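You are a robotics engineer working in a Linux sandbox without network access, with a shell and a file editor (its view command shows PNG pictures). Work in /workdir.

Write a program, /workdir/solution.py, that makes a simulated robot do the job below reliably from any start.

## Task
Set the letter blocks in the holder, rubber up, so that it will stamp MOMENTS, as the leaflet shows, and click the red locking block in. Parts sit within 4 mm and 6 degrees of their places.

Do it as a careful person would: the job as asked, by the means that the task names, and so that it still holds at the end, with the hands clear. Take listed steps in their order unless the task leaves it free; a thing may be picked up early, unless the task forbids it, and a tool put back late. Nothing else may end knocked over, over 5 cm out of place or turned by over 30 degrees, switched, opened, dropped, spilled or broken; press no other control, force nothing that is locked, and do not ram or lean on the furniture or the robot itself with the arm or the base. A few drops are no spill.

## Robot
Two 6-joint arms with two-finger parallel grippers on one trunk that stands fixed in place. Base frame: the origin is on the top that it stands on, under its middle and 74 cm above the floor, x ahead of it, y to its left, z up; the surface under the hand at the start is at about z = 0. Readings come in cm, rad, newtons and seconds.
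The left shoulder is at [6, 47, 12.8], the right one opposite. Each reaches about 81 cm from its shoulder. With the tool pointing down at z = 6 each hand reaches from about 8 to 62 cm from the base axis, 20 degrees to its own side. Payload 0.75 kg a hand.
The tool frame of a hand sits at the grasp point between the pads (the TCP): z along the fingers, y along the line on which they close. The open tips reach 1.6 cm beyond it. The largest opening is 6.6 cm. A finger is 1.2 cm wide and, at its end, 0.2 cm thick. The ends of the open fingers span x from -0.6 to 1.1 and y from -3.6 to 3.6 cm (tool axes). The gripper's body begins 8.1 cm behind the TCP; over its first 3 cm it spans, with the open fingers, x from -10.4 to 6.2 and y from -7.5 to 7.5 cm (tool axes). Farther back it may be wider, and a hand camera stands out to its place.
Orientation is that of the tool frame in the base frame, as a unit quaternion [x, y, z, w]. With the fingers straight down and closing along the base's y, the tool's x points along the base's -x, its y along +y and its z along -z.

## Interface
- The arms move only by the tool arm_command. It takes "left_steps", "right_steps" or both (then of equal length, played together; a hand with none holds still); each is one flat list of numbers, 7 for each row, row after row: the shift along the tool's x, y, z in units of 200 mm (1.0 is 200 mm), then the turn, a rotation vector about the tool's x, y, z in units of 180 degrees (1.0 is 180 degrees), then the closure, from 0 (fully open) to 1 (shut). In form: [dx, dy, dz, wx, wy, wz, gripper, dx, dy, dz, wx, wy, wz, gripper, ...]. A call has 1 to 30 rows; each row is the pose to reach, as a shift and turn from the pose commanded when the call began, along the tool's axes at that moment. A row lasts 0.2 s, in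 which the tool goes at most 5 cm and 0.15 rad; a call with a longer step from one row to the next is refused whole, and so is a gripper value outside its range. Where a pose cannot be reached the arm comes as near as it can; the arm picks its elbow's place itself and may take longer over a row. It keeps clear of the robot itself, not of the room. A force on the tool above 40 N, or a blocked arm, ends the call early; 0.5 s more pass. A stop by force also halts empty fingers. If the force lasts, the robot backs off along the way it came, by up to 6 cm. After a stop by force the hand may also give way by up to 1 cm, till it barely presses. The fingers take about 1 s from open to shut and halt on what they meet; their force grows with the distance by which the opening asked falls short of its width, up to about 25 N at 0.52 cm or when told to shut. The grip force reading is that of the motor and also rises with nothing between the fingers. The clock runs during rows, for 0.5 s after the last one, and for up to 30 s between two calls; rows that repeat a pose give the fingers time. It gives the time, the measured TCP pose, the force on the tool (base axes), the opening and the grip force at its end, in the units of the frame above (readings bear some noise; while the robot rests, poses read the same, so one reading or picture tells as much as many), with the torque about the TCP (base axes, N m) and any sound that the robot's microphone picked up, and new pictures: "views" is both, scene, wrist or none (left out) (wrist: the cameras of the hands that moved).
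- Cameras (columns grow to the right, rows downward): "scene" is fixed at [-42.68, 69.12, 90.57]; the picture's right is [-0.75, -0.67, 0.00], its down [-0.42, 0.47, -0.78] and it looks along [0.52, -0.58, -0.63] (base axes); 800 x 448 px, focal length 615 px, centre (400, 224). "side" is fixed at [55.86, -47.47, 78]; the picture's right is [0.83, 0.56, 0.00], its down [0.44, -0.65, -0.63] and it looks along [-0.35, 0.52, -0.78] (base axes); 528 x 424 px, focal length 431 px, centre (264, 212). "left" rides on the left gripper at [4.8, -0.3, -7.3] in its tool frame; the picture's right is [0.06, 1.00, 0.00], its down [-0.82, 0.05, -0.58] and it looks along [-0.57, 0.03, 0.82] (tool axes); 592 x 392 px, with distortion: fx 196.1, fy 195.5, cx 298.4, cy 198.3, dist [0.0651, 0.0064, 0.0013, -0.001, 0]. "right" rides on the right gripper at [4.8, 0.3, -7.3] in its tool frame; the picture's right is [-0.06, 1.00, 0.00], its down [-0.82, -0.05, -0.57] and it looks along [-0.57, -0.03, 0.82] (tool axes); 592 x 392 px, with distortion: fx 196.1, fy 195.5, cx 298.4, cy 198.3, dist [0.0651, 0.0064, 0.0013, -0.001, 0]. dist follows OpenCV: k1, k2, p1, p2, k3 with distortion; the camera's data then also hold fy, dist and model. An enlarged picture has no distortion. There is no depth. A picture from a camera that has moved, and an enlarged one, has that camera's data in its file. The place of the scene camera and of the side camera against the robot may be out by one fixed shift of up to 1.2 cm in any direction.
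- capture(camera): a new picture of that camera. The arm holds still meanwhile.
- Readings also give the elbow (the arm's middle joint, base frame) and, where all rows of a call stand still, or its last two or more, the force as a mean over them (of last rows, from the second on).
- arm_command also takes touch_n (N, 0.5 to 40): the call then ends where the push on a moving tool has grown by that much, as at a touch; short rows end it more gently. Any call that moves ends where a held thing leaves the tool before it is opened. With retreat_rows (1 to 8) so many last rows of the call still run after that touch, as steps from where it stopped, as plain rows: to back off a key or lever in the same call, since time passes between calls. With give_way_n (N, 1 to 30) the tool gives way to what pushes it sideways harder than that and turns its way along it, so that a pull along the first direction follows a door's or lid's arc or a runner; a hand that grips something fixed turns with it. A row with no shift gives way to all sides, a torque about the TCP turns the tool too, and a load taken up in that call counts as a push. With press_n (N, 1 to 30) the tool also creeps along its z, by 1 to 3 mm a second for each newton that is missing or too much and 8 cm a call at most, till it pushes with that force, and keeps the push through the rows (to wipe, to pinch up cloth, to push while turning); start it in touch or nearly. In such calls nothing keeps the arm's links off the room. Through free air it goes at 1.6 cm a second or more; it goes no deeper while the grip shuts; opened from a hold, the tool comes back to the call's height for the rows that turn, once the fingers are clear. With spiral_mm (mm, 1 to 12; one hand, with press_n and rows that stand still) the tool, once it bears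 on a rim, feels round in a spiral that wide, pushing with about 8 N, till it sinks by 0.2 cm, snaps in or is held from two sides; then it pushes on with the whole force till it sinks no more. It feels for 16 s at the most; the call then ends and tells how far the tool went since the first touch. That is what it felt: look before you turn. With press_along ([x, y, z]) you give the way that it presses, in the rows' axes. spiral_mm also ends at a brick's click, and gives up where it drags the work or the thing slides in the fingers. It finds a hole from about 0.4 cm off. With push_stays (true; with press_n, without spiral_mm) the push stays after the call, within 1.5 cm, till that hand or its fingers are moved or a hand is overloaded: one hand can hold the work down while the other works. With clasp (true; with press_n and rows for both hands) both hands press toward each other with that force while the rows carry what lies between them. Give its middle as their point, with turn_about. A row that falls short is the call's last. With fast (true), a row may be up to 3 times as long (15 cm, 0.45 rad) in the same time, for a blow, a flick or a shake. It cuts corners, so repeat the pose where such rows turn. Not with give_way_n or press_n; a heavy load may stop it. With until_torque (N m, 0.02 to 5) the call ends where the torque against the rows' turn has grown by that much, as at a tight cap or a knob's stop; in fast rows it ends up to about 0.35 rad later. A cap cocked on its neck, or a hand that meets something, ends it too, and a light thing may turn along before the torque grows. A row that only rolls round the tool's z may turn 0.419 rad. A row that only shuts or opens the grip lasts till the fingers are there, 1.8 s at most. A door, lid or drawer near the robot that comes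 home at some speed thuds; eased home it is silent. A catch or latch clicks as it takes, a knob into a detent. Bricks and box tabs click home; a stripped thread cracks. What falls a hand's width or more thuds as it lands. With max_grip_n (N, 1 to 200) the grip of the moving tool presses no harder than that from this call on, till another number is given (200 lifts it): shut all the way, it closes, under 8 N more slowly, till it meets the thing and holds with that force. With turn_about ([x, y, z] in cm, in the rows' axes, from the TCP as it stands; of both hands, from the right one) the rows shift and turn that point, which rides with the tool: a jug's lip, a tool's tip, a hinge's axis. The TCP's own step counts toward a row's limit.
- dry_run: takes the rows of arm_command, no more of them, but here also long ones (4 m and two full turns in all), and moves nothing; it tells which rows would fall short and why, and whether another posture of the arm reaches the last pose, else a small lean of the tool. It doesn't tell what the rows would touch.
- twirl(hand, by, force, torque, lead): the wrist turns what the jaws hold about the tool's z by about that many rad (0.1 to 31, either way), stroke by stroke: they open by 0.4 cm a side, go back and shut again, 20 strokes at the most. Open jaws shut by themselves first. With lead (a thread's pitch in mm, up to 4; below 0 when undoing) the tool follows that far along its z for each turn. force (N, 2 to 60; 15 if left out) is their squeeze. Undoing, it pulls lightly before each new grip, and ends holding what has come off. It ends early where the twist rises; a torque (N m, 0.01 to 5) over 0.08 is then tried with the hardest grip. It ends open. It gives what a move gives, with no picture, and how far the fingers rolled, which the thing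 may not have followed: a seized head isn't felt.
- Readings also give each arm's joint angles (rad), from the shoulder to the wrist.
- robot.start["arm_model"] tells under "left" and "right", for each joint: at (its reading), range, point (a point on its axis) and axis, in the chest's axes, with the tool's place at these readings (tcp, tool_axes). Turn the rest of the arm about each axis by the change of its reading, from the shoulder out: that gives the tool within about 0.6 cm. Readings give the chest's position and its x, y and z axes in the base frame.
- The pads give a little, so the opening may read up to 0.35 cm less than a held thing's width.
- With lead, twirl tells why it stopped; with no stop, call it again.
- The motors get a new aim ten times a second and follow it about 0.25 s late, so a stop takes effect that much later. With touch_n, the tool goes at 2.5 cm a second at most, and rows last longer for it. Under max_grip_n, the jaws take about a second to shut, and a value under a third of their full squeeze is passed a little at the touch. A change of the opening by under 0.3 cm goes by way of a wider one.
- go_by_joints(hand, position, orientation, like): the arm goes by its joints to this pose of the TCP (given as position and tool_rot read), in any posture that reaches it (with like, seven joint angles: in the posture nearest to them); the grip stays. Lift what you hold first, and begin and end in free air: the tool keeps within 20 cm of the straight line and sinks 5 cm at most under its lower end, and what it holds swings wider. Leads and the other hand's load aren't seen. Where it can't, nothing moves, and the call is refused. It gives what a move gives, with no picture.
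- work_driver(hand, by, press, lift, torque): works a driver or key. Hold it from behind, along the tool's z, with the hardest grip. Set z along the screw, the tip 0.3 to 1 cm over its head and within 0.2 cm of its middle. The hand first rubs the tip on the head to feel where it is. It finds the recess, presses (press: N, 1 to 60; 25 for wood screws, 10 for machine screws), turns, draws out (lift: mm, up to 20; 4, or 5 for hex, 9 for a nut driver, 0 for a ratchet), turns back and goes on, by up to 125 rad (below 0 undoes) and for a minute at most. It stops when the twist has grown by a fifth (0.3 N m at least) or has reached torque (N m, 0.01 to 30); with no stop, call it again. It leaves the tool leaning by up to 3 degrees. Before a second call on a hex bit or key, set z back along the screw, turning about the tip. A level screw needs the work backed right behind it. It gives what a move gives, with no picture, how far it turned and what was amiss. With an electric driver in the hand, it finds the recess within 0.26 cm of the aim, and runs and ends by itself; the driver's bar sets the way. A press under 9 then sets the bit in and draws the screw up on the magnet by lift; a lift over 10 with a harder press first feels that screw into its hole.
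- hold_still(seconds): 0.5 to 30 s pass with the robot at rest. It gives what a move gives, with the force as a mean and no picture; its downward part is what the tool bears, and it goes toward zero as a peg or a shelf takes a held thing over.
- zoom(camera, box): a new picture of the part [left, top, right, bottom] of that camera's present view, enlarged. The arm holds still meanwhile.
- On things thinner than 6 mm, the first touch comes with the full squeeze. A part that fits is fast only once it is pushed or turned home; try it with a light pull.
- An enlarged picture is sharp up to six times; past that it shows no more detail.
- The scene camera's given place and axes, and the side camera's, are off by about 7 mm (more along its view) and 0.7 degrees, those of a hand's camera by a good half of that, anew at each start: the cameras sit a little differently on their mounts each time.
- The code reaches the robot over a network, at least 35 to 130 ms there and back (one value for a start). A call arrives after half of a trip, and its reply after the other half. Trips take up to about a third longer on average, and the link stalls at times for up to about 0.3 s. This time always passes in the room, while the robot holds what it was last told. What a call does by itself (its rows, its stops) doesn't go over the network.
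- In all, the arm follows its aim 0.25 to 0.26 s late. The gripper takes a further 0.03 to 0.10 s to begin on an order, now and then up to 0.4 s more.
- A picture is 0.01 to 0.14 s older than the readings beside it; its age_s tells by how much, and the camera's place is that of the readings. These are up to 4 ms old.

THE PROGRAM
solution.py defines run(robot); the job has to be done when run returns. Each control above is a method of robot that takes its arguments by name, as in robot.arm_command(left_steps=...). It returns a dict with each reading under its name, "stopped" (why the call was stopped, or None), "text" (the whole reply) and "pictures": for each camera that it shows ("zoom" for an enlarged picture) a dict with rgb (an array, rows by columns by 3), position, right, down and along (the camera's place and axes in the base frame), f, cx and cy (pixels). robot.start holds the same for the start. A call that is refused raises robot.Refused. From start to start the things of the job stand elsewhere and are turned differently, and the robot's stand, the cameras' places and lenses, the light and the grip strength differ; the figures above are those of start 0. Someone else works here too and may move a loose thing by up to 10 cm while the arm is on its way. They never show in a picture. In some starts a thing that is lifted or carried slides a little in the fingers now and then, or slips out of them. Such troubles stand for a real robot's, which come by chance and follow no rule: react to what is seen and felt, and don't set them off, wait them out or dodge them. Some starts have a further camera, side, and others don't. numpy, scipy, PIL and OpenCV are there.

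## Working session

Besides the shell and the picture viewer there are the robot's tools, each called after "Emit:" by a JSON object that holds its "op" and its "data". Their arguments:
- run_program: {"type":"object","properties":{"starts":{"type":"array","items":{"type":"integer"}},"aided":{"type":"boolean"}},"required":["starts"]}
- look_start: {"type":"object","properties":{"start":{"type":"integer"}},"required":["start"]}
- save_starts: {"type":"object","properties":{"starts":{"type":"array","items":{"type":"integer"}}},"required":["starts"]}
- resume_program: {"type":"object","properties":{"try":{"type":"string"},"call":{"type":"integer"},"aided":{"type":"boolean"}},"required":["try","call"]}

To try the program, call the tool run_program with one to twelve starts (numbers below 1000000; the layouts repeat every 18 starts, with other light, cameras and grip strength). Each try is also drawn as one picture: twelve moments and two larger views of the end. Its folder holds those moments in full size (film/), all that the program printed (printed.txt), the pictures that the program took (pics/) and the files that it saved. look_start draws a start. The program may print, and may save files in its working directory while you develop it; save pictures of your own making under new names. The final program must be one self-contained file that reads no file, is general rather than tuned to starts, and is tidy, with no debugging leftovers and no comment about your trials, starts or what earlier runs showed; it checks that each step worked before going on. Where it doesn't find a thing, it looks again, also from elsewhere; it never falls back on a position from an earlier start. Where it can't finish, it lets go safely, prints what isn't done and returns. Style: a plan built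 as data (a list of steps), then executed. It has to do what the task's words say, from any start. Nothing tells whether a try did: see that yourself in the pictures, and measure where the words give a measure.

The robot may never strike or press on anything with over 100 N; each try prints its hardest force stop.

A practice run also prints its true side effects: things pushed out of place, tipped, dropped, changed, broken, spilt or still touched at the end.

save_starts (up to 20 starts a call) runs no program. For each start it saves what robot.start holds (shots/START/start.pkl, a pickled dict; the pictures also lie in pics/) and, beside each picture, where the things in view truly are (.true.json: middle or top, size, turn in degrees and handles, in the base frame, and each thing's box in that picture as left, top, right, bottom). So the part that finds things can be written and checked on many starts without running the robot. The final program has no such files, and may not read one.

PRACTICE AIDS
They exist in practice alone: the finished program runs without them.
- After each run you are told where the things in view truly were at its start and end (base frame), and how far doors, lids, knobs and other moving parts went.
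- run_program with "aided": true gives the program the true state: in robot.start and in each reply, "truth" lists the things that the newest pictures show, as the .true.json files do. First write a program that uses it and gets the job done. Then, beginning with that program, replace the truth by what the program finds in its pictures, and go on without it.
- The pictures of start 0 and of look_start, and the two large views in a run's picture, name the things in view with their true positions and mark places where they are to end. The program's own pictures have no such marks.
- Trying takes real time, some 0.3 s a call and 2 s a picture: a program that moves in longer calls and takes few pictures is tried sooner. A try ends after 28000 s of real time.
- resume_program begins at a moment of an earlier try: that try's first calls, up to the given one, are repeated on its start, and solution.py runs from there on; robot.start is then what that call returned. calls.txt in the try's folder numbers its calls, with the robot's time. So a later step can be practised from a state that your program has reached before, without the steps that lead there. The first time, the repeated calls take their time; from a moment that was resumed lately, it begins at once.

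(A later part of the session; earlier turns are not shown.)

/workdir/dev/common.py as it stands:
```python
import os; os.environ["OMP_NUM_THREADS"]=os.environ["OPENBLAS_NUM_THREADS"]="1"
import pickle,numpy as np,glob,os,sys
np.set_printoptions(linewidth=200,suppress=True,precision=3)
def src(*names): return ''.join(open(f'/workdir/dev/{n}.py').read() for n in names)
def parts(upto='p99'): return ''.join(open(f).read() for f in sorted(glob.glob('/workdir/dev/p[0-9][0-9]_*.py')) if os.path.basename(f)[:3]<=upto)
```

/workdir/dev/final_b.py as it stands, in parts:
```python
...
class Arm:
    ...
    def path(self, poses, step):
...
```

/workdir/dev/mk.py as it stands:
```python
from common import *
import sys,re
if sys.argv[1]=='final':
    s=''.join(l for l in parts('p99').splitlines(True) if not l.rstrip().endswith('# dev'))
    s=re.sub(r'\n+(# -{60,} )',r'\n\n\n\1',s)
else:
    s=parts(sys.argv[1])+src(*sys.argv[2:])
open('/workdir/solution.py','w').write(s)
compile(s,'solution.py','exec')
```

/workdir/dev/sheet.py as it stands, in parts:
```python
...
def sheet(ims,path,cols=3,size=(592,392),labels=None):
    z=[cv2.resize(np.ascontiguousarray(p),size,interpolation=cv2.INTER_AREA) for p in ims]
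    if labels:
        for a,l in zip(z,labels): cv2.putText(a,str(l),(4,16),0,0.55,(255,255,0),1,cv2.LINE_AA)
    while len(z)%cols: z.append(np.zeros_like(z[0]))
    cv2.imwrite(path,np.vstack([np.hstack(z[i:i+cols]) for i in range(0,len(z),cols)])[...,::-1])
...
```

Emit:
{"op": "run_program", "data": {"starts": [1014,1015,1016,1017,1018,1019,1020,1021,1022,1023,1024,1025]}}

```text
start 1014: the program ran to its end; ended at 1312 s after 693 calls; force stops 0; side effects: none; picture: runs/029_start1014/film.png
truly, at the start (base frame, cm): pink letter block middle [6.8, -6.7, 2.0], turned -8.0 degrees; yellow letter block middle [5.7, 7.0, 1.9], turned 138.0 degrees; pink letter block middle [34.6, 11.8, 1.8], turned 45.0 degrees; green letter block middle [31.1, -20.1, 2.0], turned -48.0 degrees; blue letter block middle [2.8, -19.9, 1.4], turned -151.0 degrees; orange letter block middle [29.0, -28.2, 2.0], turned 176.0 degrees; white letter block middle [19.2, -20.4, 2.0], turned 164.0 degrees; red locking block middle [29.9, -8.8, 1.9], turned -18.0 degrees; green twine spool middle [51.5, 49.0, 2.5], turned 90.0 degrees; folded cream baby top middle [30.2, 68.6, 3.4], turned -89.0 degrees; folded blue baby top middle [30.4, 68.8, 1.4], turned -91.0 degrees; cream keepsake tray middle [30.2, 69.0, 1.3], turned -90.0 degrees; grey letter block middle [20.0, -26.0, 2.0], turned -78.0 degrees; letter stamp holder middle [15.5, -6.0, 1.8], turned -90.0 degrees; blue project board middle [20.0, -6.0, 0.7], turned -90.0 degrees
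truly, at the end (base frame, cm): pink letter block middle [17.0, -24.5, 3.4], turned -97.0 degrees; yellow letter block middle [17.4, -21.7, 3.5], turned 83.0 degrees; pink letter block middle [17.7, -18.8, 3.6], turned -97.0 degrees; green letter block middle [18.0, -16.1, 3.7], turned -97.0 degrees; blue letter block middle [18.3, -13.8, 3.8], turned 84.0 degrees; orange letter block middle [19.1, -7.2, 4.0], turned -95.0 degrees; white letter block middle [25.8, -34.1, 2.0], turned -135.0 degrees; red locking block middle [31.1, -18.6, 1.9], turned -18.0 degrees; grey letter block middle [21.5, -35.9, 2.0], turned -77.0 degrees; folded cream baby top middle [30.2, 68.6, 3.4], turned -89.0 degrees; green twine spool middle [51.5, 49.0, 2.5], turned 90.0 degrees; folded blue baby top middle [30.4, 68.8, 1.4], turned -91.0 degrees; cream keepsake tray middle [30.2, 69.0, 1.3], turned -90.0 degrees; letter stamp holder middle [18.1, -15.9, 2.2], turned -97.0 degrees; pink twine spool middle [52.5, -60.0, 2.5], turned 90.0 degrees; blue project board middle [21.2, -16.0, 0.7], turned -89.0 degrees
set S in slot 7: S has slid in the fingers
set S in slot 7: S has slid in the fingers
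set S in slot 7: S has slid in the fingers
set S in slot 7: S has slid in the fingers
set S in slot 7: S has slid in the fingers
set S in slot 7: the holder is not where it was
set S in slot 7: the holder is not where it was
set S in slot 7: the holder is not where it was
Not done: set S in slot 7; check the letters; click the red locking block in; check the whole row; take the hands clear

start 1015: the program ran to its end; ended at 820 s after 372 calls; force stops 0; side effects: none; picture: runs/029_start1015/film.png
truly, at the start (base frame, cm): pink letter block middle [14.5, -17.4, 1.6], turned -111.0 degrees; yellow letter block middle [44.5, -16.0, 1.8], turned 96.0 degrees; pink letter block middle [9.8, 20.1, 1.4], turned 70.0 degrees; green letter block middle [42.9, 1.6, 2.0], turned -71.0 degrees; blue letter block middle [24.6, 25.5, 2.0], turned -26.0 degrees; orange letter block middle [44.2, -5.0, 1.9], turned -105.0 degrees; white letter block middle [30.3, -34.1, 1.8], turned -45.0 degrees; red locking block middle [20.4, 34.1, 1.0], turned -109.0 degrees; purple letter block middle [36.0, 2.5, 2.0], turned -95.0 degrees; grey letter block middle [30.0, -21.0, 2.0], turned -78.0 degrees; letter stamp holder middle [25.5, -1.0, 1.8], turned -90.0 degrees; blue project board middle [30.0, -1.0, 0.7], turned -90.0 degrees; title stamp leaflet middle [57.6, -0.8, 13.3], turned -89.0 degrees
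truly, at the end (base frame, cm): pink letter block middle [25.4, -9.7, 3.2], turned -90.0 degrees; yellow letter block middle [25.4, -6.8, 3.2], turned -90.0 degrees; pink letter block middle [25.4, -3.9, 3.2], turned -90.0 degrees; green letter block middle [25.4, -1.2, 3.2], turned -90.0 degrees; blue letter block middle [25.4, 1.4, 3.2], turned 89.0 degrees; orange letter block middle [25.4, 3.8, 3.2], turned -91.0 degrees; white letter block middle [25.4, 6.0, 3.2], turned -91.0 degrees; red locking block middle [25.4, 8.1, 3.1], turned 89.0 degrees; grey letter block middle [30.0, -21.0, 2.0], turned -78.0 degrees; folded cream baby top middle [40.3, 73.6, 3.4], turned -89.0 degrees; folded blue baby top middle [40.4, 73.8, 1.4], turned -91.0 degrees; cream keepsake tray middle [40.2, 74.0, 1.3], turned -90.0 degrees; green twine spool middle [61.5, 54.0, 2.5], turned 90.0 degrees; pink twine spool middle [62.5, -55.0, 2.5], turned 90.0 degrees
Done: the row stamps MOMENTS and is locked.

start 1016: the program ran to its end; ended at 619 s after 295 calls; force stops 0; side effects: none; picture: runs/029_start1016/film.png
truly, at the start (base frame, cm): pink letter block middle [32.7, -34.9, 1.7], turned -38.0 degrees; yellow letter block middle [31.3, 1.7, 2.0], turned -82.0 degrees; pink letter block middle [14.6, 9.6, 1.7], turned 66.0 degrees; green letter block middle [9.6, -27.3, 1.4], turned -150.0 degrees; blue letter block middle [24.0, 15.5, 2.0], turned -173.0 degrees; orange letter block middle [35.2, 25.1, 2.0], turned -71.0 degrees; white letter block middle [41.3, -8.0, 2.0], turned 99.0 degrees; red locking block middle [39.5, 8.7, 1.9], turned -70.0 degrees; purple letter block middle [36.0, 2.5, 2.0], turned -95.0 degrees; grey letter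 block middle [30.0, -21.0, 2.0], turned -78.0 degrees; blue project board middle [30.0, -1.0, 0.7], turned -90.0 degrees; letter stamp holder middle [25.5, -1.0, 1.8], turned -90.0 degrees; title stamp leaflet middle [58.2, -8.0, 13.3], turned -90.0 degrees
truly, at the end (base frame, cm): pink letter block middle [25.4, -9.6, 3.2], turned -90.0 degrees; yellow letter block middle [25.4, -6.7, 3.2], turned 90.0 degrees; pink letter block middle [25.4, -3.8, 3.2], turned -90.0 degrees; green letter block middle [25.4, -1.0, 3.2], turned -91.0 degrees; blue letter block middle [25.4, 1.5, 3.2], turned 90.0 degrees; orange letter block middle [25.4, 4.0, 3.2], turned -90.0 degrees; white letter block middle [25.4, 6.2, 3.2], turned -90.0 degrees; red locking block middle [25.4, 8.3, 3.1], turned -90.0 degrees; grey letter block middle [30.0, -21.0, 2.0], turned -78.0 degrees; folded cream baby top middle [40.2, 73.6, 3.4], turned -89.0 degrees; folded blue baby top middle [40.4, 73.8, 1.4], turned -91.0 degrees; cream keepsake tray middle [40.2, 74.0, 1.3], turned -90.0 degrees; green twine spool middle [61.5, 54.0, 2.5], turned 90.0 degrees; pink twine spool middle [62.5, -55.0, 2.5], turned 90.0 degrees
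Done: the row stamps MOMENTS and is locked.

start 1017: the program ran to its end; ended at 726 s after 332 calls; force stops 0; side effects: none; picture: runs/029_start1017/film.png
truly, at the start (base frame, cm): pink letter block middle [24.6, -36.7, 1.4], turned -96.0 degrees; yellow letter block middle [14.5, 29.4, 2.0], turned 8.0 degrees; pink letter block middle [26.8, 9.1, 2.0], turned 59.0 degrees; green letter block middle [39.7, -13.4, 1.8], turned 136.0 degrees; blue letter block middle [16.2, 37.4, 1.4], turned 140.0 degrees; orange letter block middle [36.0, -23.4, 2.0], turned 163.0 degrees; white letter block middle [28.6, 17.7, 2.0], turned 113.0 degrees; red locking block middle [17.7, 20.2, 1.9], turned -49.0 degrees; title stamp leaflet middle [53.1, -4.8, 13.3], turned -89.0 degrees; purple letter block middle [31.0, 2.5, 2.0], turned -95.0 degrees; blue project board middle [25.0, -1.0, 0.7], turned -90.0 degrees; grey letter block middle [25.0, -21.0, 2.0], turned -78.0 degrees; letter stamp holder middle [20.5, -1.0, 1.8], turned -90.0 degrees
truly, at the end (base frame, cm): pink letter block middle [20.4, -9.6, 3.2], turned -90.0 degrees; yellow letter block middle [20.4, -6.7, 3.2], turned 90.0 degrees; pink letter block middle [20.4, -3.8, 3.2], turned -90.0 degrees; green letter block middle [20.4, -1.2, 3.2], turned -90.0 degrees; blue letter block middle [20.4, 1.3, 3.2], turned -90.0 degrees; orange letter block middle [20.4, 3.8, 3.2], turned -90.0 degrees; white letter block middle [20.4, 6.0, 3.2], turned -89.0 degrees; red locking block middle [20.4, 8.2, 3.1], turned 90.0 degrees; grey letter block middle [25.0, -21.0, 2.0], turned -78.0 degrees; folded cream baby top middle [35.3, 73.6, 3.4], turned -89.0 degrees; green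 twine spool middle [56.5, 54.0, 2.5], turned 90.0 degrees; folded blue baby top middle [35.4, 73.8, 1.4], turned -91.0 degrees; cream keepsake tray middle [35.2, 74.0, 1.3], turned -90.0 degrees; pink twine spool middle [57.5, -55.0, 2.5], turned 90.0 degrees
set M in slot 1: the right arm was stopped: stopped in row 13 (right hand): the held thing left the tool; the commanded pose is now the measured one
Done: the row stamps MOMENTS and is locked.

start 1018: the program ran to its end; ended at 611 s after 287 calls; force stops 0; side effects: none; picture: runs/029_start1018/film.png
truly, at the start (base frame, cm): pink letter block middle [20.2, -5.9, 1.8], turned 6.0 degrees; yellow letter block middle [36.6, 6.0, 2.0], turned -146.0 degrees; pink letter block middle [28.1, 24.0, 2.0], turned 12.0 degrees; green letter block middle [46.1, -24.8, 2.0], turned -94.0 degrees; blue letter block middle [22.9, 4.1, 2.0], turned -89.0 degrees; orange letter block middle [45.5, -7.2, 2.0], turned 26.0 degrees; white letter block middle [30.5, 14.2, 2.0], turned -170.0 degrees; red locking block middle [47.7, 4.3, 1.9], turned 93.0 degrees; letter stamp holder middle [30.5, -6.0, 1.8], turned -90.0 degrees; purple letter block middle [41.0, -2.5, 2.0], turned -95.0 degrees; blue project board middle [35.0, -6.0, 0.7], turned -90.0 degrees; grey letter block middle [35.0, -26.0, 2.0], turned -78.0 degrees; title stamp leaflet middle [62.9, -4.3, 13.3], turned -88.0 degrees
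truly, at the end (base frame, cm): pink letter block middle [30.4, -14.6, 3.2], turned -90.0 degrees; yellow letter block middle [30.4, -11.7, 3.2], turned -90.0 degrees; pink letter block middle [30.4, -8.8, 3.2], turned -90.0 degrees; green letter block middle [30.4, -6.1, 3.2], turned -90.0 degrees; blue letter block middle [30.4, -3.6, 3.2], turned -90.0 degrees; orange letter block middle [30.4, -1.2, 3.2], turned -90.0 degrees; white letter block middle [30.4, 1.0, 3.2], turned -90.0 degrees; red locking block middle [30.4, 3.3, 3.1], turned 90.0 degrees; grey letter block middle [35.0, -26.0, 2.0], turned -78.0 degrees; folded cream baby top middle [45.3, 68.6, 3.4], turned -89.0 degrees; folded blue baby top middle [45.4, 68.8, 1.4], turned -91.0 degrees; cream keepsake tray middle [45.2, 69.0, 1.3], turned -90.0 degrees; letter stamp holder middle [30.4, -5.9, 1.8], turned -90.0 degrees; green twine spool middle [66.5, 49.0, 2.5], turned 90.0 degrees; blue project board middle [35.0, -6.0, 0.7], turned -90.0 degrees
Done: the row stamps MOMENTS and is locked.

start 1019: the program ran to its end; ended at 591 s after 285 calls; force stops 0; side effects: none; picture: runs/029_start1019/film.png
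truly, at the start (base frame, cm): pink letter block middle [40.1, -16.6, 2.0], turned 51.0 degrees; yellow letter block middle [26.5, -21.5, 2.0], turned -174.0 degrees; pink letter block middle [18.0, 3.5, 2.0], turned 157.0 degrees; green letter block middle [7.6, -16.9, 1.4], turned 84.0 degrees; blue letter block middle [43.2, -4.6, 2.0], turned 63.0 degrees; orange letter block middle [25.7, 9.6, 2.0], turned 29.0 degrees; white letter block middle [15.4, -6.4, 1.8], turned 122.0 degrees; red locking block middle [18.3, 17.7, 1.9], turned 147.0 degrees; purple letter block middle [36.0, -2.5, 2.0], turned -95.0 degrees; blue project board middle [30.0, -6.0, 0.7], turned -90.0 degrees; letter stamp holder middle [25.5, -6.0, 1.8], turned -90.0 degrees; grey letter block middle [30.0, -26.0, 2.0], turned -78.0 degrees; title stamp leaflet middle [58.0, -6.0, 13.3], turned -90.0 degrees
truly, at the end (base frame, cm): pink letter block middle [25.3, -14.7, 3.2], turned -90.0 degrees; yellow letter block middle [25.3, -11.8, 3.2], turned 90.0 degrees; pink letter block middle [25.4, -8.9, 3.2], turned -90.0 degrees; green letter block middle [25.3, -6.3, 3.2], turned -90.0 degrees; blue letter block middle [25.4, -3.7, 3.2], turned 90.0 degrees; orange letter block middle [25.4, -1.3, 3.2], turned -90.0 degrees; white letter block middle [25.4, 0.9, 3.2], turned -90.0 degrees; red locking block middle [25.4, 3.1, 3.1], turned -90.0 degrees; grey letter block middle [30.0, -26.0, 2.0], turned -78.0 degrees; folded cream baby top middle [40.2, 68.6, 3.4], turned -89.0 degrees; folded blue baby top middle [40.4, 68.8, 1.4], turned -91.0 degrees; cream keepsake tray middle [40.2, 69.0, 1.3], turned -90.0 degrees; green twine spool middle [61.5, 49.0, 2.5], turned 90.0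 degrees; pink twine spool middle [62.5, -60.0, 2.5], turned 90.0 degrees; letter stamp holder middle [25.4, -6.1, 1.8], turned -90.0 degrees; blue project board middle [30.0, -6.0, 0.7], turned -90.0 degrees
Done: the row stamps MOMENTS and is locked.

start 1020: the program ran to its end; ended at 776 s after 341 calls; force stops 0; side effects: none; picture: runs/029_start1020/film.png
truly, at the start (base frame, cm): pink letter block middle [25.4, -35.6, 2.0], turned 64.0 degrees; yellow letter block middle [11.8, 14.6, 2.0], turned -135.0 degrees; pink letter block middle [35.2, 4.0, 2.0], turned -175.0 degrees; green letter block middle [7.8, -7.6, 1.4], turned -71.0 degrees; blue letter block middle [26.9, 23.7, 2.0], turned -149.0 degrees; orange letter block middle [28.6, -7.6, 2.0], turned 132.0 degrees; white letter block middle [33.1, -13.7, 2.0], turned 129.0 degrees; red locking block middle [41.4, -22.3, 1.0], turned -43.0 degrees; grey letter block middle [25.0, -26.0, 2.0], turned -78.0 degrees; purple letter block middle [31.0, -2.5, 2.0], turned -95.0 degrees; blue project board middle [25.0, -6.0, 0.7], turned -90.0 degrees; letter stamp holder middle [20.5, -6.0, 1.8], turned -90.0 degrees; title stamp leaflet middle [53.4, -7.7, 13.3], turned -90.0 degrees
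truly, at the end (base frame, cm): pink letter block middle [20.4, -14.7, 3.2], turned -90.0 degrees; yellow letter block middle [20.4, -11.8, 3.2], turned 90.0 degrees; pink letter block middle [20.4, -8.9, 3.2], turned -90.0 degrees; green letter block middle [20.4, -6.1, 3.2], turned -90.0 degrees; blue letter block middle [20.4, -3.7, 3.2], turned 90.0 degrees; orange letter block middle [20.4, -1.1, 3.2], turned -90.0 degrees; white letter block middle [20.4, 1.1, 3.2], turned -90.0 degrees; red locking block middle [20.4, 3.2, 3.1], turned 90.0 degrees; grey letter block middle [25.0, -26.0, 2.0], turned -78.0 degrees; folded cream baby top middle [35.2, 68.6, 3.4], turned -89.0 degrees; folded blue baby top middle [35.4, 68.8, 1.4], turned -91.0 degrees; cream keepsake tray middle [35.2, 69.0, 1.3], turned -90.0 degrees; green twine spool middle [56.5, 49.0, 2.5], turned 90.0 degrees; pink twine spool middle [57.5, -60.0, 2.5], turned 90.0 degrees; letter stamp holder middle [20.4, -6.0, 1.8], turned -90.0 degrees; blue project board middle [25.0, -6.0, 0.7], turned -90.0 degrees
Done: the row stamps MOMENTS and is locked.

start 1021: the program ran to its end; ended at 774 s after 352 calls; force stops 0; side effects: none; picture: runs/029_start1021/film.png
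truly, at the start (base frame, cm): pink letter block middle [29.5, 13.4, 2.0], turned 83.0 degrees; yellow letter block middle [34.8, -21.3, 2.0], turned 107.0 degrees; pink letter block middle [24.2, 37.6, 1.4], turned -148.0 degrees; green letter block middle [43.2, -20.3, 2.0], turned 86.0 degrees; blue letter block middle [42.5, 16.5, 2.0], turned 124.0 degrees; orange letter block middle [22.0, -35.5, 1.2], turned 65.0 degrees; white letter block middle [32.3, -40.6, 1.4], turned -30.0 degrees; red locking block middle [42.5, -8.5, 1.9], turned 41.0 degrees; letter stamp holder middle [25.5, -1.0, 1.8], turned -90.0 degrees; blue project board middle [30.0, -1.0, 0.7], turned -90.0 degrees; purple letter block middle [36.0, 2.5, 2.0], turned -95.0 degrees; grey letter block middle [30.0, -21.0, 2.0], turned -78.0 degrees; title stamp leaflet middle [58.0, -1.0, 13.3], turned -90.0 degrees
truly, at the end (base frame, cm): pink letter block middle [25.4, -9.7, 3.2], turned -90.0 degrees; yellow letter block middle [25.4, -6.8, 3.2], turned -90.0 degrees; pink letter block middle [25.4, -3.9, 3.2], turned -90.0 degrees; green letter block middle [25.4, -1.2, 3.2], turned -90.0 degrees; blue letter block middle [25.4, 1.2, 3.2], turned 89.0 degrees; orange letter block middle [25.4, 3.7, 3.2], turned -91.0 degrees; white letter block middle [25.4, 5.9, 3.2], turned -91.0 degrees; red locking block middle [25.4, 8.1, 3.1], turned 89.0 degrees; grey letter block middle [30.0, -21.0, 2.0], turned -78.0 degrees; folded cream baby top middle [40.2, 73.6, 3.4], turned -89.0 degrees; folded blue baby top middle [40.4, 73.8, 1.4], turned -91.0 degrees; cream keepsake tray middle [40.2, 74.0, 1.3], turned -90.0 degrees; green twine spool middle [61.5, 54.0, 2.5], turned 90.0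 degrees; pink twine spool middle [62.5, -55.0, 2.5], turned 90.0 degrees
set O in slot 2: O is not in sight
Done: the row stamps MOMENTS and is locked.

start 1022: the program ran to its end; ended at 584 s after 275 calls; force stops 0; side effects: none; picture: runs/029_start1022/film.png
truly, at the start (base frame, cm): pink letter block middle [29.4, -23.5, 2.0], turned -125.0 degrees; yellow letter block middle [48.4, -16.9, 2.0], turned 145.0 degrees; pink letter block middle [40.0, 21.6, 2.0], turned 78.0 degrees; green letter block middle [48.0, -4.6, 2.0], turned -49.0 degrees; blue letter block middle [20.7, 9.0, 1.8], turned 132.0 degrees; orange letter block middle [20.0, -14.7, 1.7], turned -113.0 degrees; white letter block middle [38.5, 13.8, 2.0], turned 170.0 degrees; red locking block middle [45.4, 11.3, 1.9], turned 37.0 degrees; letter stamp holder middle [30.5, -6.0, 1.8], turned -90.0 degrees; blue project board middle [35.0, -6.0, 0.7], turned -90.0 degrees; grey letter block middle [35.0, -26.0, 2.0], turned -78.0 degrees; purple letter block middle [41.0, -2.5, 2.0], turned -95.0 degrees; title stamp leaflet middle [63.2, -1.9, 13.3], turned -89.0 degrees
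truly, at the end (base frame, cm): pink letter block middle [30.4, -14.8, 3.2], turned -90.0 degrees; yellow letter block middle [30.4, -11.9, 3.2], turned -90.0 degrees; pink letter block middle [30.5, -9.0, 3.2], turned -90.0 degrees; green letter block middle [30.5, -6.3, 3.2], turned -90.0 degrees; blue letter block middle [30.4, -3.9, 3.2], turned -90.0 degrees; orange letter block middle [30.4, -1.4, 3.2], turned -90.0 degrees; white letter block middle [30.5, 0.8, 3.2], turned -90.0 degrees; red locking block middle [30.4, 3.1, 3.1], turned -91.0 degrees; grey letter block middle [35.0, -26.0, 2.0], turned -78.0 degrees; folded cream baby top middle [45.3, 68.6, 3.4], turned -89.0 degrees; folded blue baby top middle [45.4, 68.8, 1.4], turned -91.0 degrees; cream keepsake tray middle [45.2, 69.0, 1.3], turned -90.0 degrees; letter stamp holder middle [30.4, -6.1, 1.8], turned -90.0 degrees; blue project board middle [35.0, -6.0, 0.7], turned -90.0 degrees; green twine spool middle [66.5, 49.0, 2.5], turned 90.0 degrees
Done: the row stamps MOMENTS and is locked.

start 1023: the program ran to its end; ended at 977 s after 459 calls; force stops 0; side effects: none; picture: runs/029_start1023/film.png
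truly, at the start (base frame, cm): pink letter block middle [35.3, -4.5, 1.7], turned 62.0 degrees; yellow letter block middle [34.3, -19.1, 1.8], turned 84.0 degrees; pink letter block middle [31.5, 4.7, 2.0], turned -117.0 degrees; green letter block middle [3.4, -7.7, 1.4], turned -4.0 degrees; blue letter block middle [17.3, 14.9, 2.0], turned -34.0 degrees; orange letter block middle [15.3, -27.6, 2.0], turned -174.0 degrees; white letter block middle [7.5, -14.3, 2.0], turned -26.0 degrees; red locking block middle [3.5, 12.2, 1.0], turned -151.0 degrees; title stamp leaflet middle [48.3, -0.2, 13.3], turned -91.0 degrees; purple letter block middle [26.0, 2.5, 2.0], turned -95.0 degrees; blue project board middle [20.0, -1.0, 0.7], turned -90.0 degrees; grey letter block middle [20.0, -21.0, 2.0], turned -78.0 degrees; letter stamp holder middle [15.5, -1.0, 1.8], turned -90.0 degrees
truly, at the end (base frame, cm): pink letter block middle [15.4, -9.6, 3.2], turned -90.0 degrees; yellow letter block middle [15.4, -6.7, 3.2], turned -90.0 degrees; pink letter block middle [15.4, -3.8, 3.2], turned -90.0 degrees; green letter block middle [15.4, -1.2, 3.2], turned -90.0 degrees; blue letter block middle [15.4, 1.5, 3.2], turned 90.0 degrees; orange letter block middle [15.4, 3.9, 3.2], turned -90.0 degrees; white letter block middle [15.4, 6.2, 3.2], turned -90.0 degrees; red locking block middle [15.4, 8.2, 3.1], turned -90.0 degrees; grey letter block middle [20.0, -21.0, 2.0], turned -78.0 degrees; green twine spool middle [51.5, 54.0, 2.5], turned 90.0 degrees; pink twine spool middle [52.5, -55.0, 2.5], turned 90.0 degrees; folded cream baby top middle [30.2, 73.6, 3.4], turned -89.0 degrees; folded blue baby top middle [30.4, 73.8, 1.4], turned -91.0 degrees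; cream keepsake tray middle [30.2, 74.0, 1.3], turned -90.0 degrees
set E in slot 4: the right arm was stopped: out of reach
set S in slot 7: S has slid in the fingers
Done: the row stamps MOMENTS and is locked.

start 1024: the program ran to its end; ended at 591 s after 279 calls; force stops 0; side effects: none; picture: runs/029_start1024/film.png
truly, at the start (base frame, cm): pink letter block middle [23.0, -44.7, 1.4], turned 76.0 degrees; yellow letter block middle [31.6, -13.5, 2.0], turned 139.0 degrees; pink letter block middle [29.2, 4.5, 2.0], turned 57.0 degrees; green letter block middle [26.4, -30.2, 2.0], turned 5.0 degrees; blue letter block middle [25.2, 19.2, 2.0], turned 162.0 degrees; orange letter block middle [25.9, -22.9, 2.0], turned -124.0 degrees; white letter block middle [1.4, -32.2, 1.4], turned 122.0 degrees; red locking block middle [10.3, 22.3, 1.9], turned -110.0 degrees; green twine spool middle [51.5, 49.0, 2.5], turned 90.0 degrees; grey letter block middle [20.0, -26.0, 2.0], turned -78.0 degrees; folded cream baby top middle [30.2, 68.6, 3.4], turned -89.0 degrees; folded blue baby top middle [30.4, 68.8, 1.4], turned -91.0 degrees; cream keepsake tray middle [30.2, 69.0, 1.3], turned -90.0 degrees; title stamp leaflet middle [48.0, -5.8, 13.3], turned -88.0 degrees; pink twine spool middle [52.5, -60.0, 2.5], turned 90.0 degrees; blue project board middle [20.0, -6.0, 0.7], turned -90.0 degrees
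truly, at the end (base frame, cm): pink letter block middle [15.4, -14.6, 3.2], turned -90.0 degrees; yellow letter block middle [15.4, -11.7, 3.2], turned -90.0 degrees; pink letter block middle [15.4, -8.8, 3.2], turned -90.0 degrees; green letter block middle [15.4, -6.1, 3.2], turned -90.0 degrees; blue letter block middle [15.4, -3.6, 3.2], turned -90.0 degrees; orange letter block middle [15.4, -1.1, 3.2], turned -90.0 degrees; white letter block middle [15.4, 1.1, 3.2], turned -90.0 degrees; red locking block middle [15.4, 3.3, 3.1], turned 90.0 degrees; grey letter block middle [20.0, -26.0, 2.0], turned -78.0 degrees; folded cream baby top middle [30.2, 68.6, 3.4], turned -89.0 degrees; green twine spool middle [51.5, 49.0, 2.5], turned 90.0 degrees; folded blue baby top middle [30.4, 68.8, 1.4], turned -91.0 degrees; cream keepsake tray middle [30.2, 69.0, 1.3], turned -90.0 degrees; pink twine spool middle [52.5, -60.0, 2.5], turned 90.0 degrees; blue project board middle [20.0, -6.0, 0.7], turned -90.0 degrees; letter stamp holder middle [15.4, -5.9, 1.8], turned -90.0 degrees
Done: the row stamps MOMENTS and is locked.

start 1025: the program ran to its end; ended at 584 s after 274 calls; force stops 0; side effects: none; picture: runs/029_start1025/film.png
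truly, at the start (base frame, cm): pink letter block middle [34.4, -28.3, 2.0], turned -173.0 degrees; yellow letter block middle [18.8, 19.9, 2.0], turned -119.0 degrees; pink letter block middle [15.8, 25.5, 1.9], turned 5.0 degrees; green letter block middle [41.1, -25.5, 2.0], turned 167.0 degrees; blue letter block middle [18.2, -11.1, 2.0], turned 106.0 degrees; orange letter block middle [42.7, 1.8, 2.0], turned -130.0 degrees; white letter block middle [37.4, 17.9, 2.0], turned 95.0 degrees; red locking block middle [15.3, -1.1, 1.6], turned 49.0 degrees; grey letter block middle [30.0, -21.0, 2.0], turned -78.0 degrees; letter stamp holder middle [25.5, -1.0, 1.8], turned -90.0 degrees; blue project board middle [30.0, -1.0, 0.7], turned -90.0 degrees; purple letter block middle [36.0, 2.5, 2.0], turned -95.0 degrees; title stamp leaflet middle [57.8, -0.9, 13.3], turned -90.0 degrees
truly, at the end (base frame, cm): pink letter block middle [25.4, -9.8, 3.2], turned -90.0 degrees; yellow letter block middle [25.4, -6.9, 3.2], turned 90.0 degrees; pink letter block middle [25.4, -4.0, 3.2], turned -90.0 degrees; green letter block middle [25.4, -1.3, 3.2], turned -90.0 degrees; blue letter block middle [25.4, 1.3, 3.2], turned -90.0 degrees; orange letter block middle [25.4, 3.7, 3.2], turned -90.0 degrees; white letter block middle [25.4, 5.9, 3.2], turned -90.0 degrees; red locking block middle [25.4, 8.1, 3.1], turned 90.0 degrees; grey letter block middle [30.0, -21.0, 2.0], turned -78.0 degrees; folded cream baby top middle [40.2, 73.6, 3.4], turned -89.0 degrees; folded blue baby top middle [40.4, 73.8, 1.4], turned -91.0 degrees; cream keepsake tray middle [40.2, 74.0, 1.3], turned -90.0 degrees; green twine spool middle [61.5, 54.0, 2.5], turned 90.0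 degrees; pink twine spool middle [62.5, -55.0, 2.5], turned 90.0 degrees
Done: the row stamps MOMENTS and is locked.
```

View /workdir/runs/029_start1014/film.png

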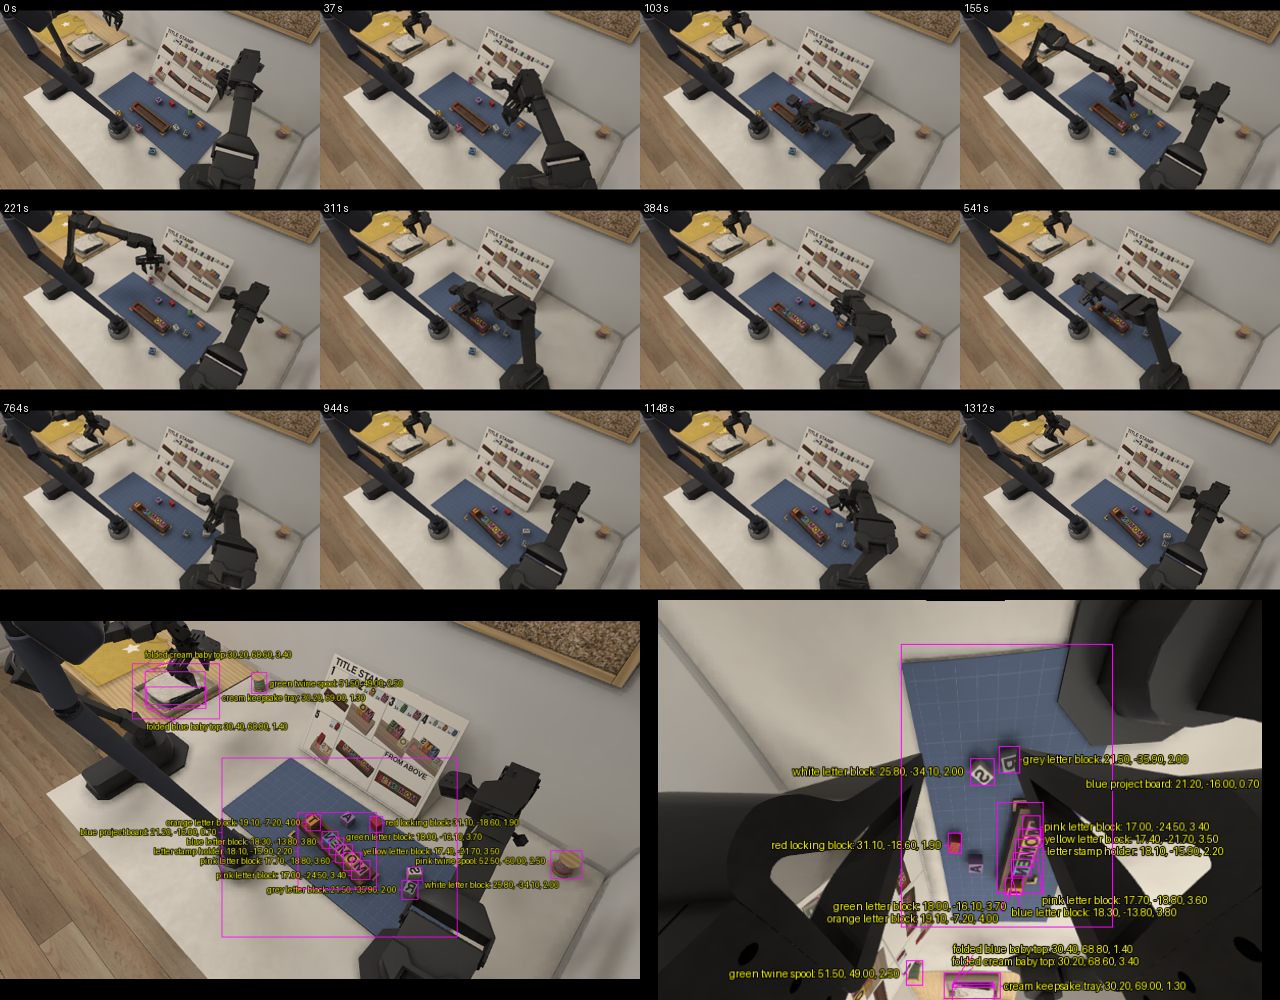

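```bash
cd /workdir/runs/029_start1014; ls pics | wc -l; ls pics | grep png | tr '\n' ' ' | cut -c1-3000; echo; awk '{printf "%s:%s:%s ", $1,$2,substr($4,1,3)}' calls.txt | cut -c1-200; cat ../../dev/sheet.py
```

```text
480
000_left.png 000_right.png 000_scene.png 000_side.png 008_left.png 010_left.png 013_left.png 015_left.png 018_left.png 021_right.png 024_right.png 026_right.png 028_right.png 031_right.png 034_zoom.png 038_zoom.png 040_zoom.png 043_zoom.png 049_zoom.png 052_zoom.png 062_zoom.png 066_zoom.png 070_zoom.png 072_zoom.png 075_zoom.png 082_zoom.png 091_zoom.png 093_zoom.png 095_zoom.png 098_zoom.png 103_zoom.png 105_zoom.png 116_zoom.png 120_zoom.png 125_zoom.png 130_zoom.png 133_zoom.png 137_zoom.png 140_zoom.png 150_zoom.png 153_zoom.png 156_zoom.png 159_zoom.png 161_zoom.png 167_zoom.png 169_zoom.png 181_zoom.png 183_zoom.png 185_zoom.png 190_zoom.png 192_zoom.png 198_zoom.png 200_zoom.png 213_zoom.png 215_zoom.png 217_zoom.png 222_zoom.png 224_zoom.png 228_zoom.png 231_zoom.png 243_zoom.png 245_zoom.png 248_zoom.png 250_zoom.png 252_zoom.png 256_zoom.png 261_zoom.png 269_left.png 271_left.png 273_left.png 275_left.png 278_left.png 282_right.png 284_right.png 286_right.png 288_right.png 290_right.png 293_zoom.png 296_zoom.png 299_zoom.png 301_zoom.png 306_zoom.png 312_zoom.png 316_zoom.png 323_left.png 325_left.png 328_left.png 330_left.png 332_left.png 334_left.png 336_left.png 338_left.png 340_left.png 342_left.png 346_right.png 348_right.png 350_right.png 353_right.png 355_right.png 357_right.png 359_right.png 361_right.png 363_right.png 365_right.png 368_zoom.png 371_zoom.png 373_zoom.png 375_zoom.png 379_zoom.png 385_zoom.png 390_zoom.png 397_left.png 399_left.png 401_left.png 403_left.png 405_left.png 407_left.png 409_left.png 411_left.png 413_left.png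 417_right.png 419_right.png 421_right.png 423_right.png 425_right.png 427_right.png 429_right.png 431_right.png 433_right.png 436_zoom.png 439_zoom.png 443_zoom.png 445_zoom.png 449_zoom.png 454_zoom.png 458_zoom.png 466_left.png 468_left.png 470_left.png 472_left.png 474_left.png 476_left.png 478_left.png 480_left.png 482_left.png 484_left.png 488_right.png 491_right.png 493_right.png 495_right.png 497_right.png 499_right.png 501_right.png 503_right.png 505_right.png 507_right.png 510_zoom.png 513_zoom.png 515_zoom.png 517_zoom.png 521_zoom.png 526_zoom.png 530_zoom.png 538_left.png 540_left.png 542_left.png 544_left.png 546_left.png 548_left.png 550_left.png 552_left.png 554_left.png 558_right.png 560_right.png 562_right.png 564_right.png 566_right.png 568_right.png 570_right.png 572_right.png 574_right.png 577_zoom.png 580_zoom.png 582_zoom.png 587_zoom.png 591_zoom.png 597_zoom.png 601_zoom.png 609_left.png 611_left.png 613_left.png 615_left.png 617_left.png 619_left.png 621_left.png 623_left.png 625_left.png 627_left.png 631_right.png 633_right.png 635_right.png 637_right.png 639_right.png 641_right.png 643_right.png 645_right.png 647_right.png 649_right.png 652_zoom.png 655_zoom.png 657_zoom.png 659_zoom.png 663_zoom.png 669_zoom.png 673_zoom.png 681_left.png 683_left.png 685_left.png 687_left.png 690_left.png 692_left.png 694_left.png 696_left.png 698_left.png 701_right.png 703_right.png 

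1:0.9:go_ 2:5.3:arm 3:6.0:go_ 4:11.0:arm 5:12.8:arm 6:12.8:cap 7:15.2:arm 8:15.3:cap 9:17.6:arm 10:17.6:cap 11:20.1:arm 12:20.1:cap 13:22.9:arm 14:22.9:cap 15:25.6:arm 16:27.3:arm 17:27.4:cap 18:29.8:
import sys,pickle,numpy as np,cv2
def sheet(ims,path,cols=3,size=(592,392),labels=None):
    z=[cv2.resize(np.ascontiguousarray(p),size,interpolation=cv2.INTER_AREA) for p in ims]
    if labels:
        for a,l in zip(z,labels): cv2.putText(a,str(l),(4,16),0,0.55,(255,255,0),1,cv2.LINE_AA)
    while len(z)%cols: z.append(np.zeros_like(z[0]))
    cv2.imwrite(path,np.vstack([np.hstack(z[i:i+cols]) for i in range(0,len(z),cols)])[...,::-1])
if __name__=='__main__':
    L=pickle.load(open(sys.argv[1]+'/log.pkl','rb'))
    P=[(i,e['tag'],p['rgb']) for i,e in enumerate(L) if i for p in e['r']['pictures'].values()]
    print([(k,a,b) for k,(a,b,_) in enumerate(P)])
    sel=[int(a) for a in sys.argv[2:]] or range(len(P))
    sheet([P[k][2] for k in sel],'v/a.png',labels=[f'{k} {P[k][1]}' for k in sel])
```

```bash
cd /workdir; cat > dev/pics.py <<'EOF'
import sys,glob,cv2
sys.path.insert(0,'/workdir/dev')
from sheet import sheet
run=sys.argv[1]; F=[sorted(glob.glob(f'/workdir/runs/{run}/pics/{int(n):03d}_*.png'))[0] for n in sys.argv[2:]]
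sheet([cv2.imread(f)[...,::-1] for f in F],'/workdir/v/a.png',cols=4 if len(F)>9 else 3,size=(444,294) if len(F)>9 else (592,392),labels=[f.split('/')[-1][:-4] for f in F])
EOF
python dev/pics.py 029_start1014 222 224 228 231 243 245 248 250 252 256 261 286 293 301 306 312; sed -n '243,268p;300,322p' runs/029_start1014/calls.txt | awk '{printf "%s:%s:%s ", $1,$2,substr($4,1,3)}'
```

```text
243:484.1:arm 244:484.1:cap 245:486.6:arm 246:486.6:cap 247:488.8:arm 248:488.9:cap 249:491.3:arm 250:491.3:cap 251:494.1:arm 252:494.2:cap 253:512.2:arm 254:512.3:zoo 255:517.9:arm 256:519.8:arm 257:519.9:zoo 258:522.5:arm 259:524.0:arm 260:524.1:zoo 261:526.3:arm 262:526.4:zoo 263:528.2:arm 264:530.5:arm 265:532.9:arm 266:536.6:arm 267:536.6:zoo 268:538.8:arm 300:589.1:arm 301:589.2:cap 302:591.2:arm 303:593.6:arm 304:595.3:arm 305:595.4:cap 306:597.8:arm 307:597.9:cap 308:600.1:arm 309:600.1:cap 310:602.5:arm 311:602.6:cap 312:605.4:arm 313:605.5:cap 314:608.1:arm 315:608.2:cap 316:611.0:arm 317:611.0:cap 318:613.4:arm 319:613.5:cap 320:615.7:arm 321:615.7:cap 322:618.1:arm 
```

View /workdir/v/a.png

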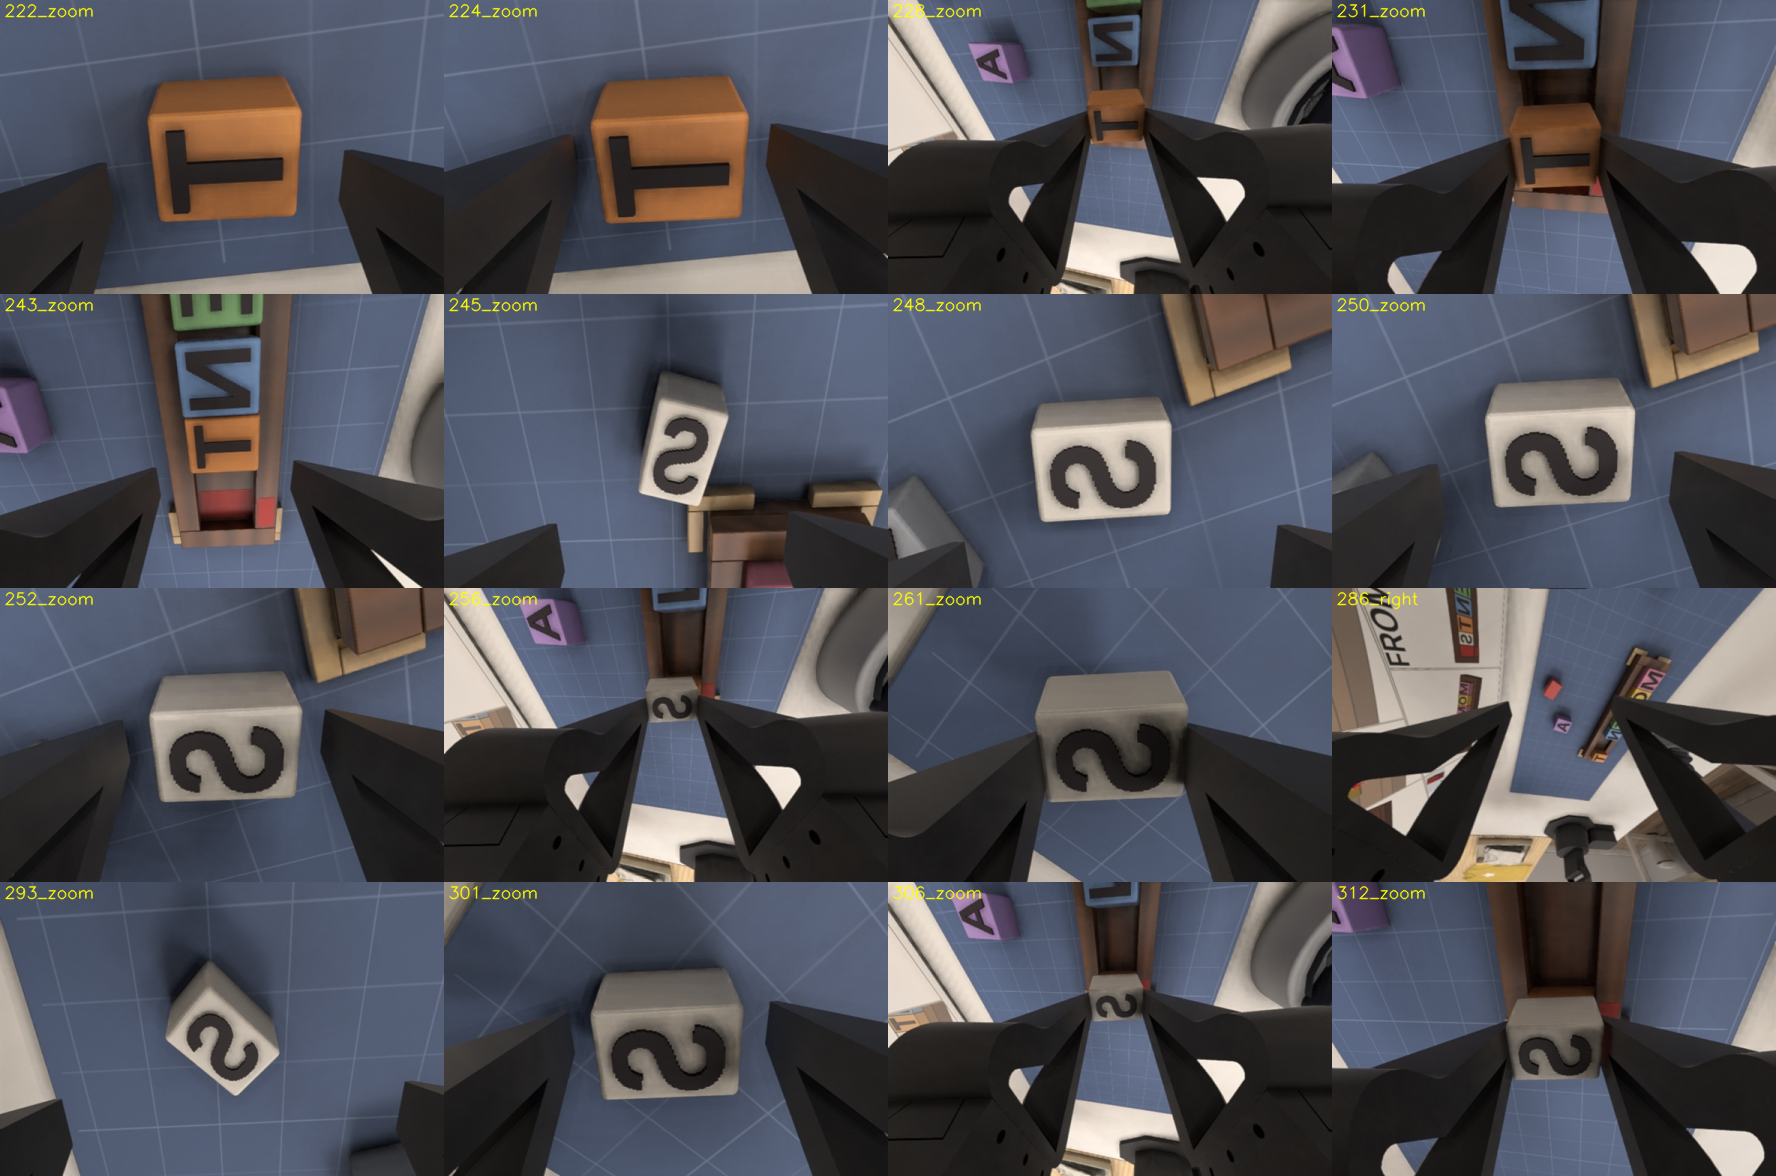

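```bash
cd /workdir/dev; python mk.py p99 rec; cat ../runs/029_start1014/pics/256_zoom.json | cut -c1-600; sed -n '215,243p' ../runs/029_start1014/calls.txt | awk '{printf "%s:%s:%s ", $1,$2,substr($4,1,3)}'
```

```text
{"position": [13.6, -2.24, 16.01], "right": [-0.9826, -0.0148, -0.1853], "down": [-0.1227, 0.8004, 0.5868], "along": [0.1396, 0.5993, -0.7883], "f": 208.3, "cx": 296.9, "cy": 198.6, "age_s": 0.051}
215:434.2:arm 216:434.3:zoo 217:436.8:arm 218:439.2:arm 219:444.0:arm 220:444.1:zoo 221:446.0:arm 222:450.5:arm 223:452.5:arm 224:452.6:zoo 225:454.5:arm 226:456.2:arm 227:458.0:arm 228:460.2:arm 229:464.0:arm 230:465.9:arm 231:467.7:arm 232:467.7:cap 233:470.1:arm 234:470.2:cap 235:472.4:arm 236:472.4:cap 237:474.8:arm 238:474.9:cap 239:477.7:arm 240:477.8:cap 241:479.7:arm 242:482.3:arm 243:484.1:arm 
```

Emit:
{"op": "run_program", "data": {"starts": [1014], "aided": true}}

```text
start 1014: the program ran to its end; ended at 572 s after 275 calls; force stops 0; side effects: none; picture: runs/030_start1014/film.png
truly, at the start (base frame, cm): pink letter block middle [6.8, -6.7, 2.0], turned -8.0 degrees; yellow letter block middle [5.7, 7.0, 1.9], turned 138.0 degrees; pink letter block middle [34.6, 11.8, 1.8], turned 45.0 degrees; green letter block middle [31.1, -20.1, 2.0], turned -48.0 degrees; blue letter block middle [2.8, -19.9, 1.4], turned -151.0 degrees; orange letter block middle [29.0, -28.2, 2.0], turned 176.0 degrees; white letter block middle [19.2, -20.4, 2.0], turned 164.0 degrees; red locking block middle [29.9, -8.8, 1.9], turned -18.0 degrees; green twine spool middle [51.5, 49.0, 2.5], turned 90.0 degrees; folded cream baby top middle [30.2, 68.6, 3.4], turned -89.0 degrees; folded blue baby top middle [30.4, 68.8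, 1.4], turned -91.0 degrees; cream keepsake tray middle [30.2, 69.0, 1.3], turned -90.0 degrees; grey letter block middle [20.0, -26.0, 2.0], turned -78.0 degrees; letter stamp holder middle [15.5, -6.0, 1.8], turned -90.0 degrees; blue project board middle [20.0, -6.0, 0.7], turned -90.0 degrees
truly, at the end (base frame, cm): pink letter block middle [15.4, -14.6, 3.2], turned -90.0 degrees; yellow letter block middle [15.4, -11.7, 3.2], turned 90.0 degrees; pink letter block middle [15.4, -8.8, 3.2], turned -90.0 degrees; green letter block middle [15.4, -6.1, 3.2], turned -90.0 degrees; blue letter block middle [15.4, -3.7, 3.2], turned 91.0 degrees; orange letter block middle [15.4, -1.3, 3.2], turned -89.0 degrees; white letter block middle [15.4, 0.9, 3.2], turned -89.0 degrees; red locking block middle [15.4, 3.2, 3.1], turned 90.0 degrees; grey letter block middle [20.0, -26.0, 2.0], turned -78.0 degrees; folded cream baby top middle [30.2, 68.6, 3.4], turned -89.0 degrees; green twine spool middle [51.5, 49.0, 2.5], turned 90.0 degrees; folded blue baby top middle [30.4, 68.8, 1.4], turned -91.0 degrees; cream keepsake tray middle [30.2, 69.0, 1.3], turned -90.0 degrees; pink twine spool middle [52.5, -60.0, 2.5], turned 90.0 degrees; blue project board middle [20.0, -6.0, 0.7], turned -90.0 degrees; letter stamp holder middle [15.4, -6.0, 1.8], turned -90.0 degrees
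[275] Done: the row stamps MOMENTS and is locked.
sounds: 263:snap
```

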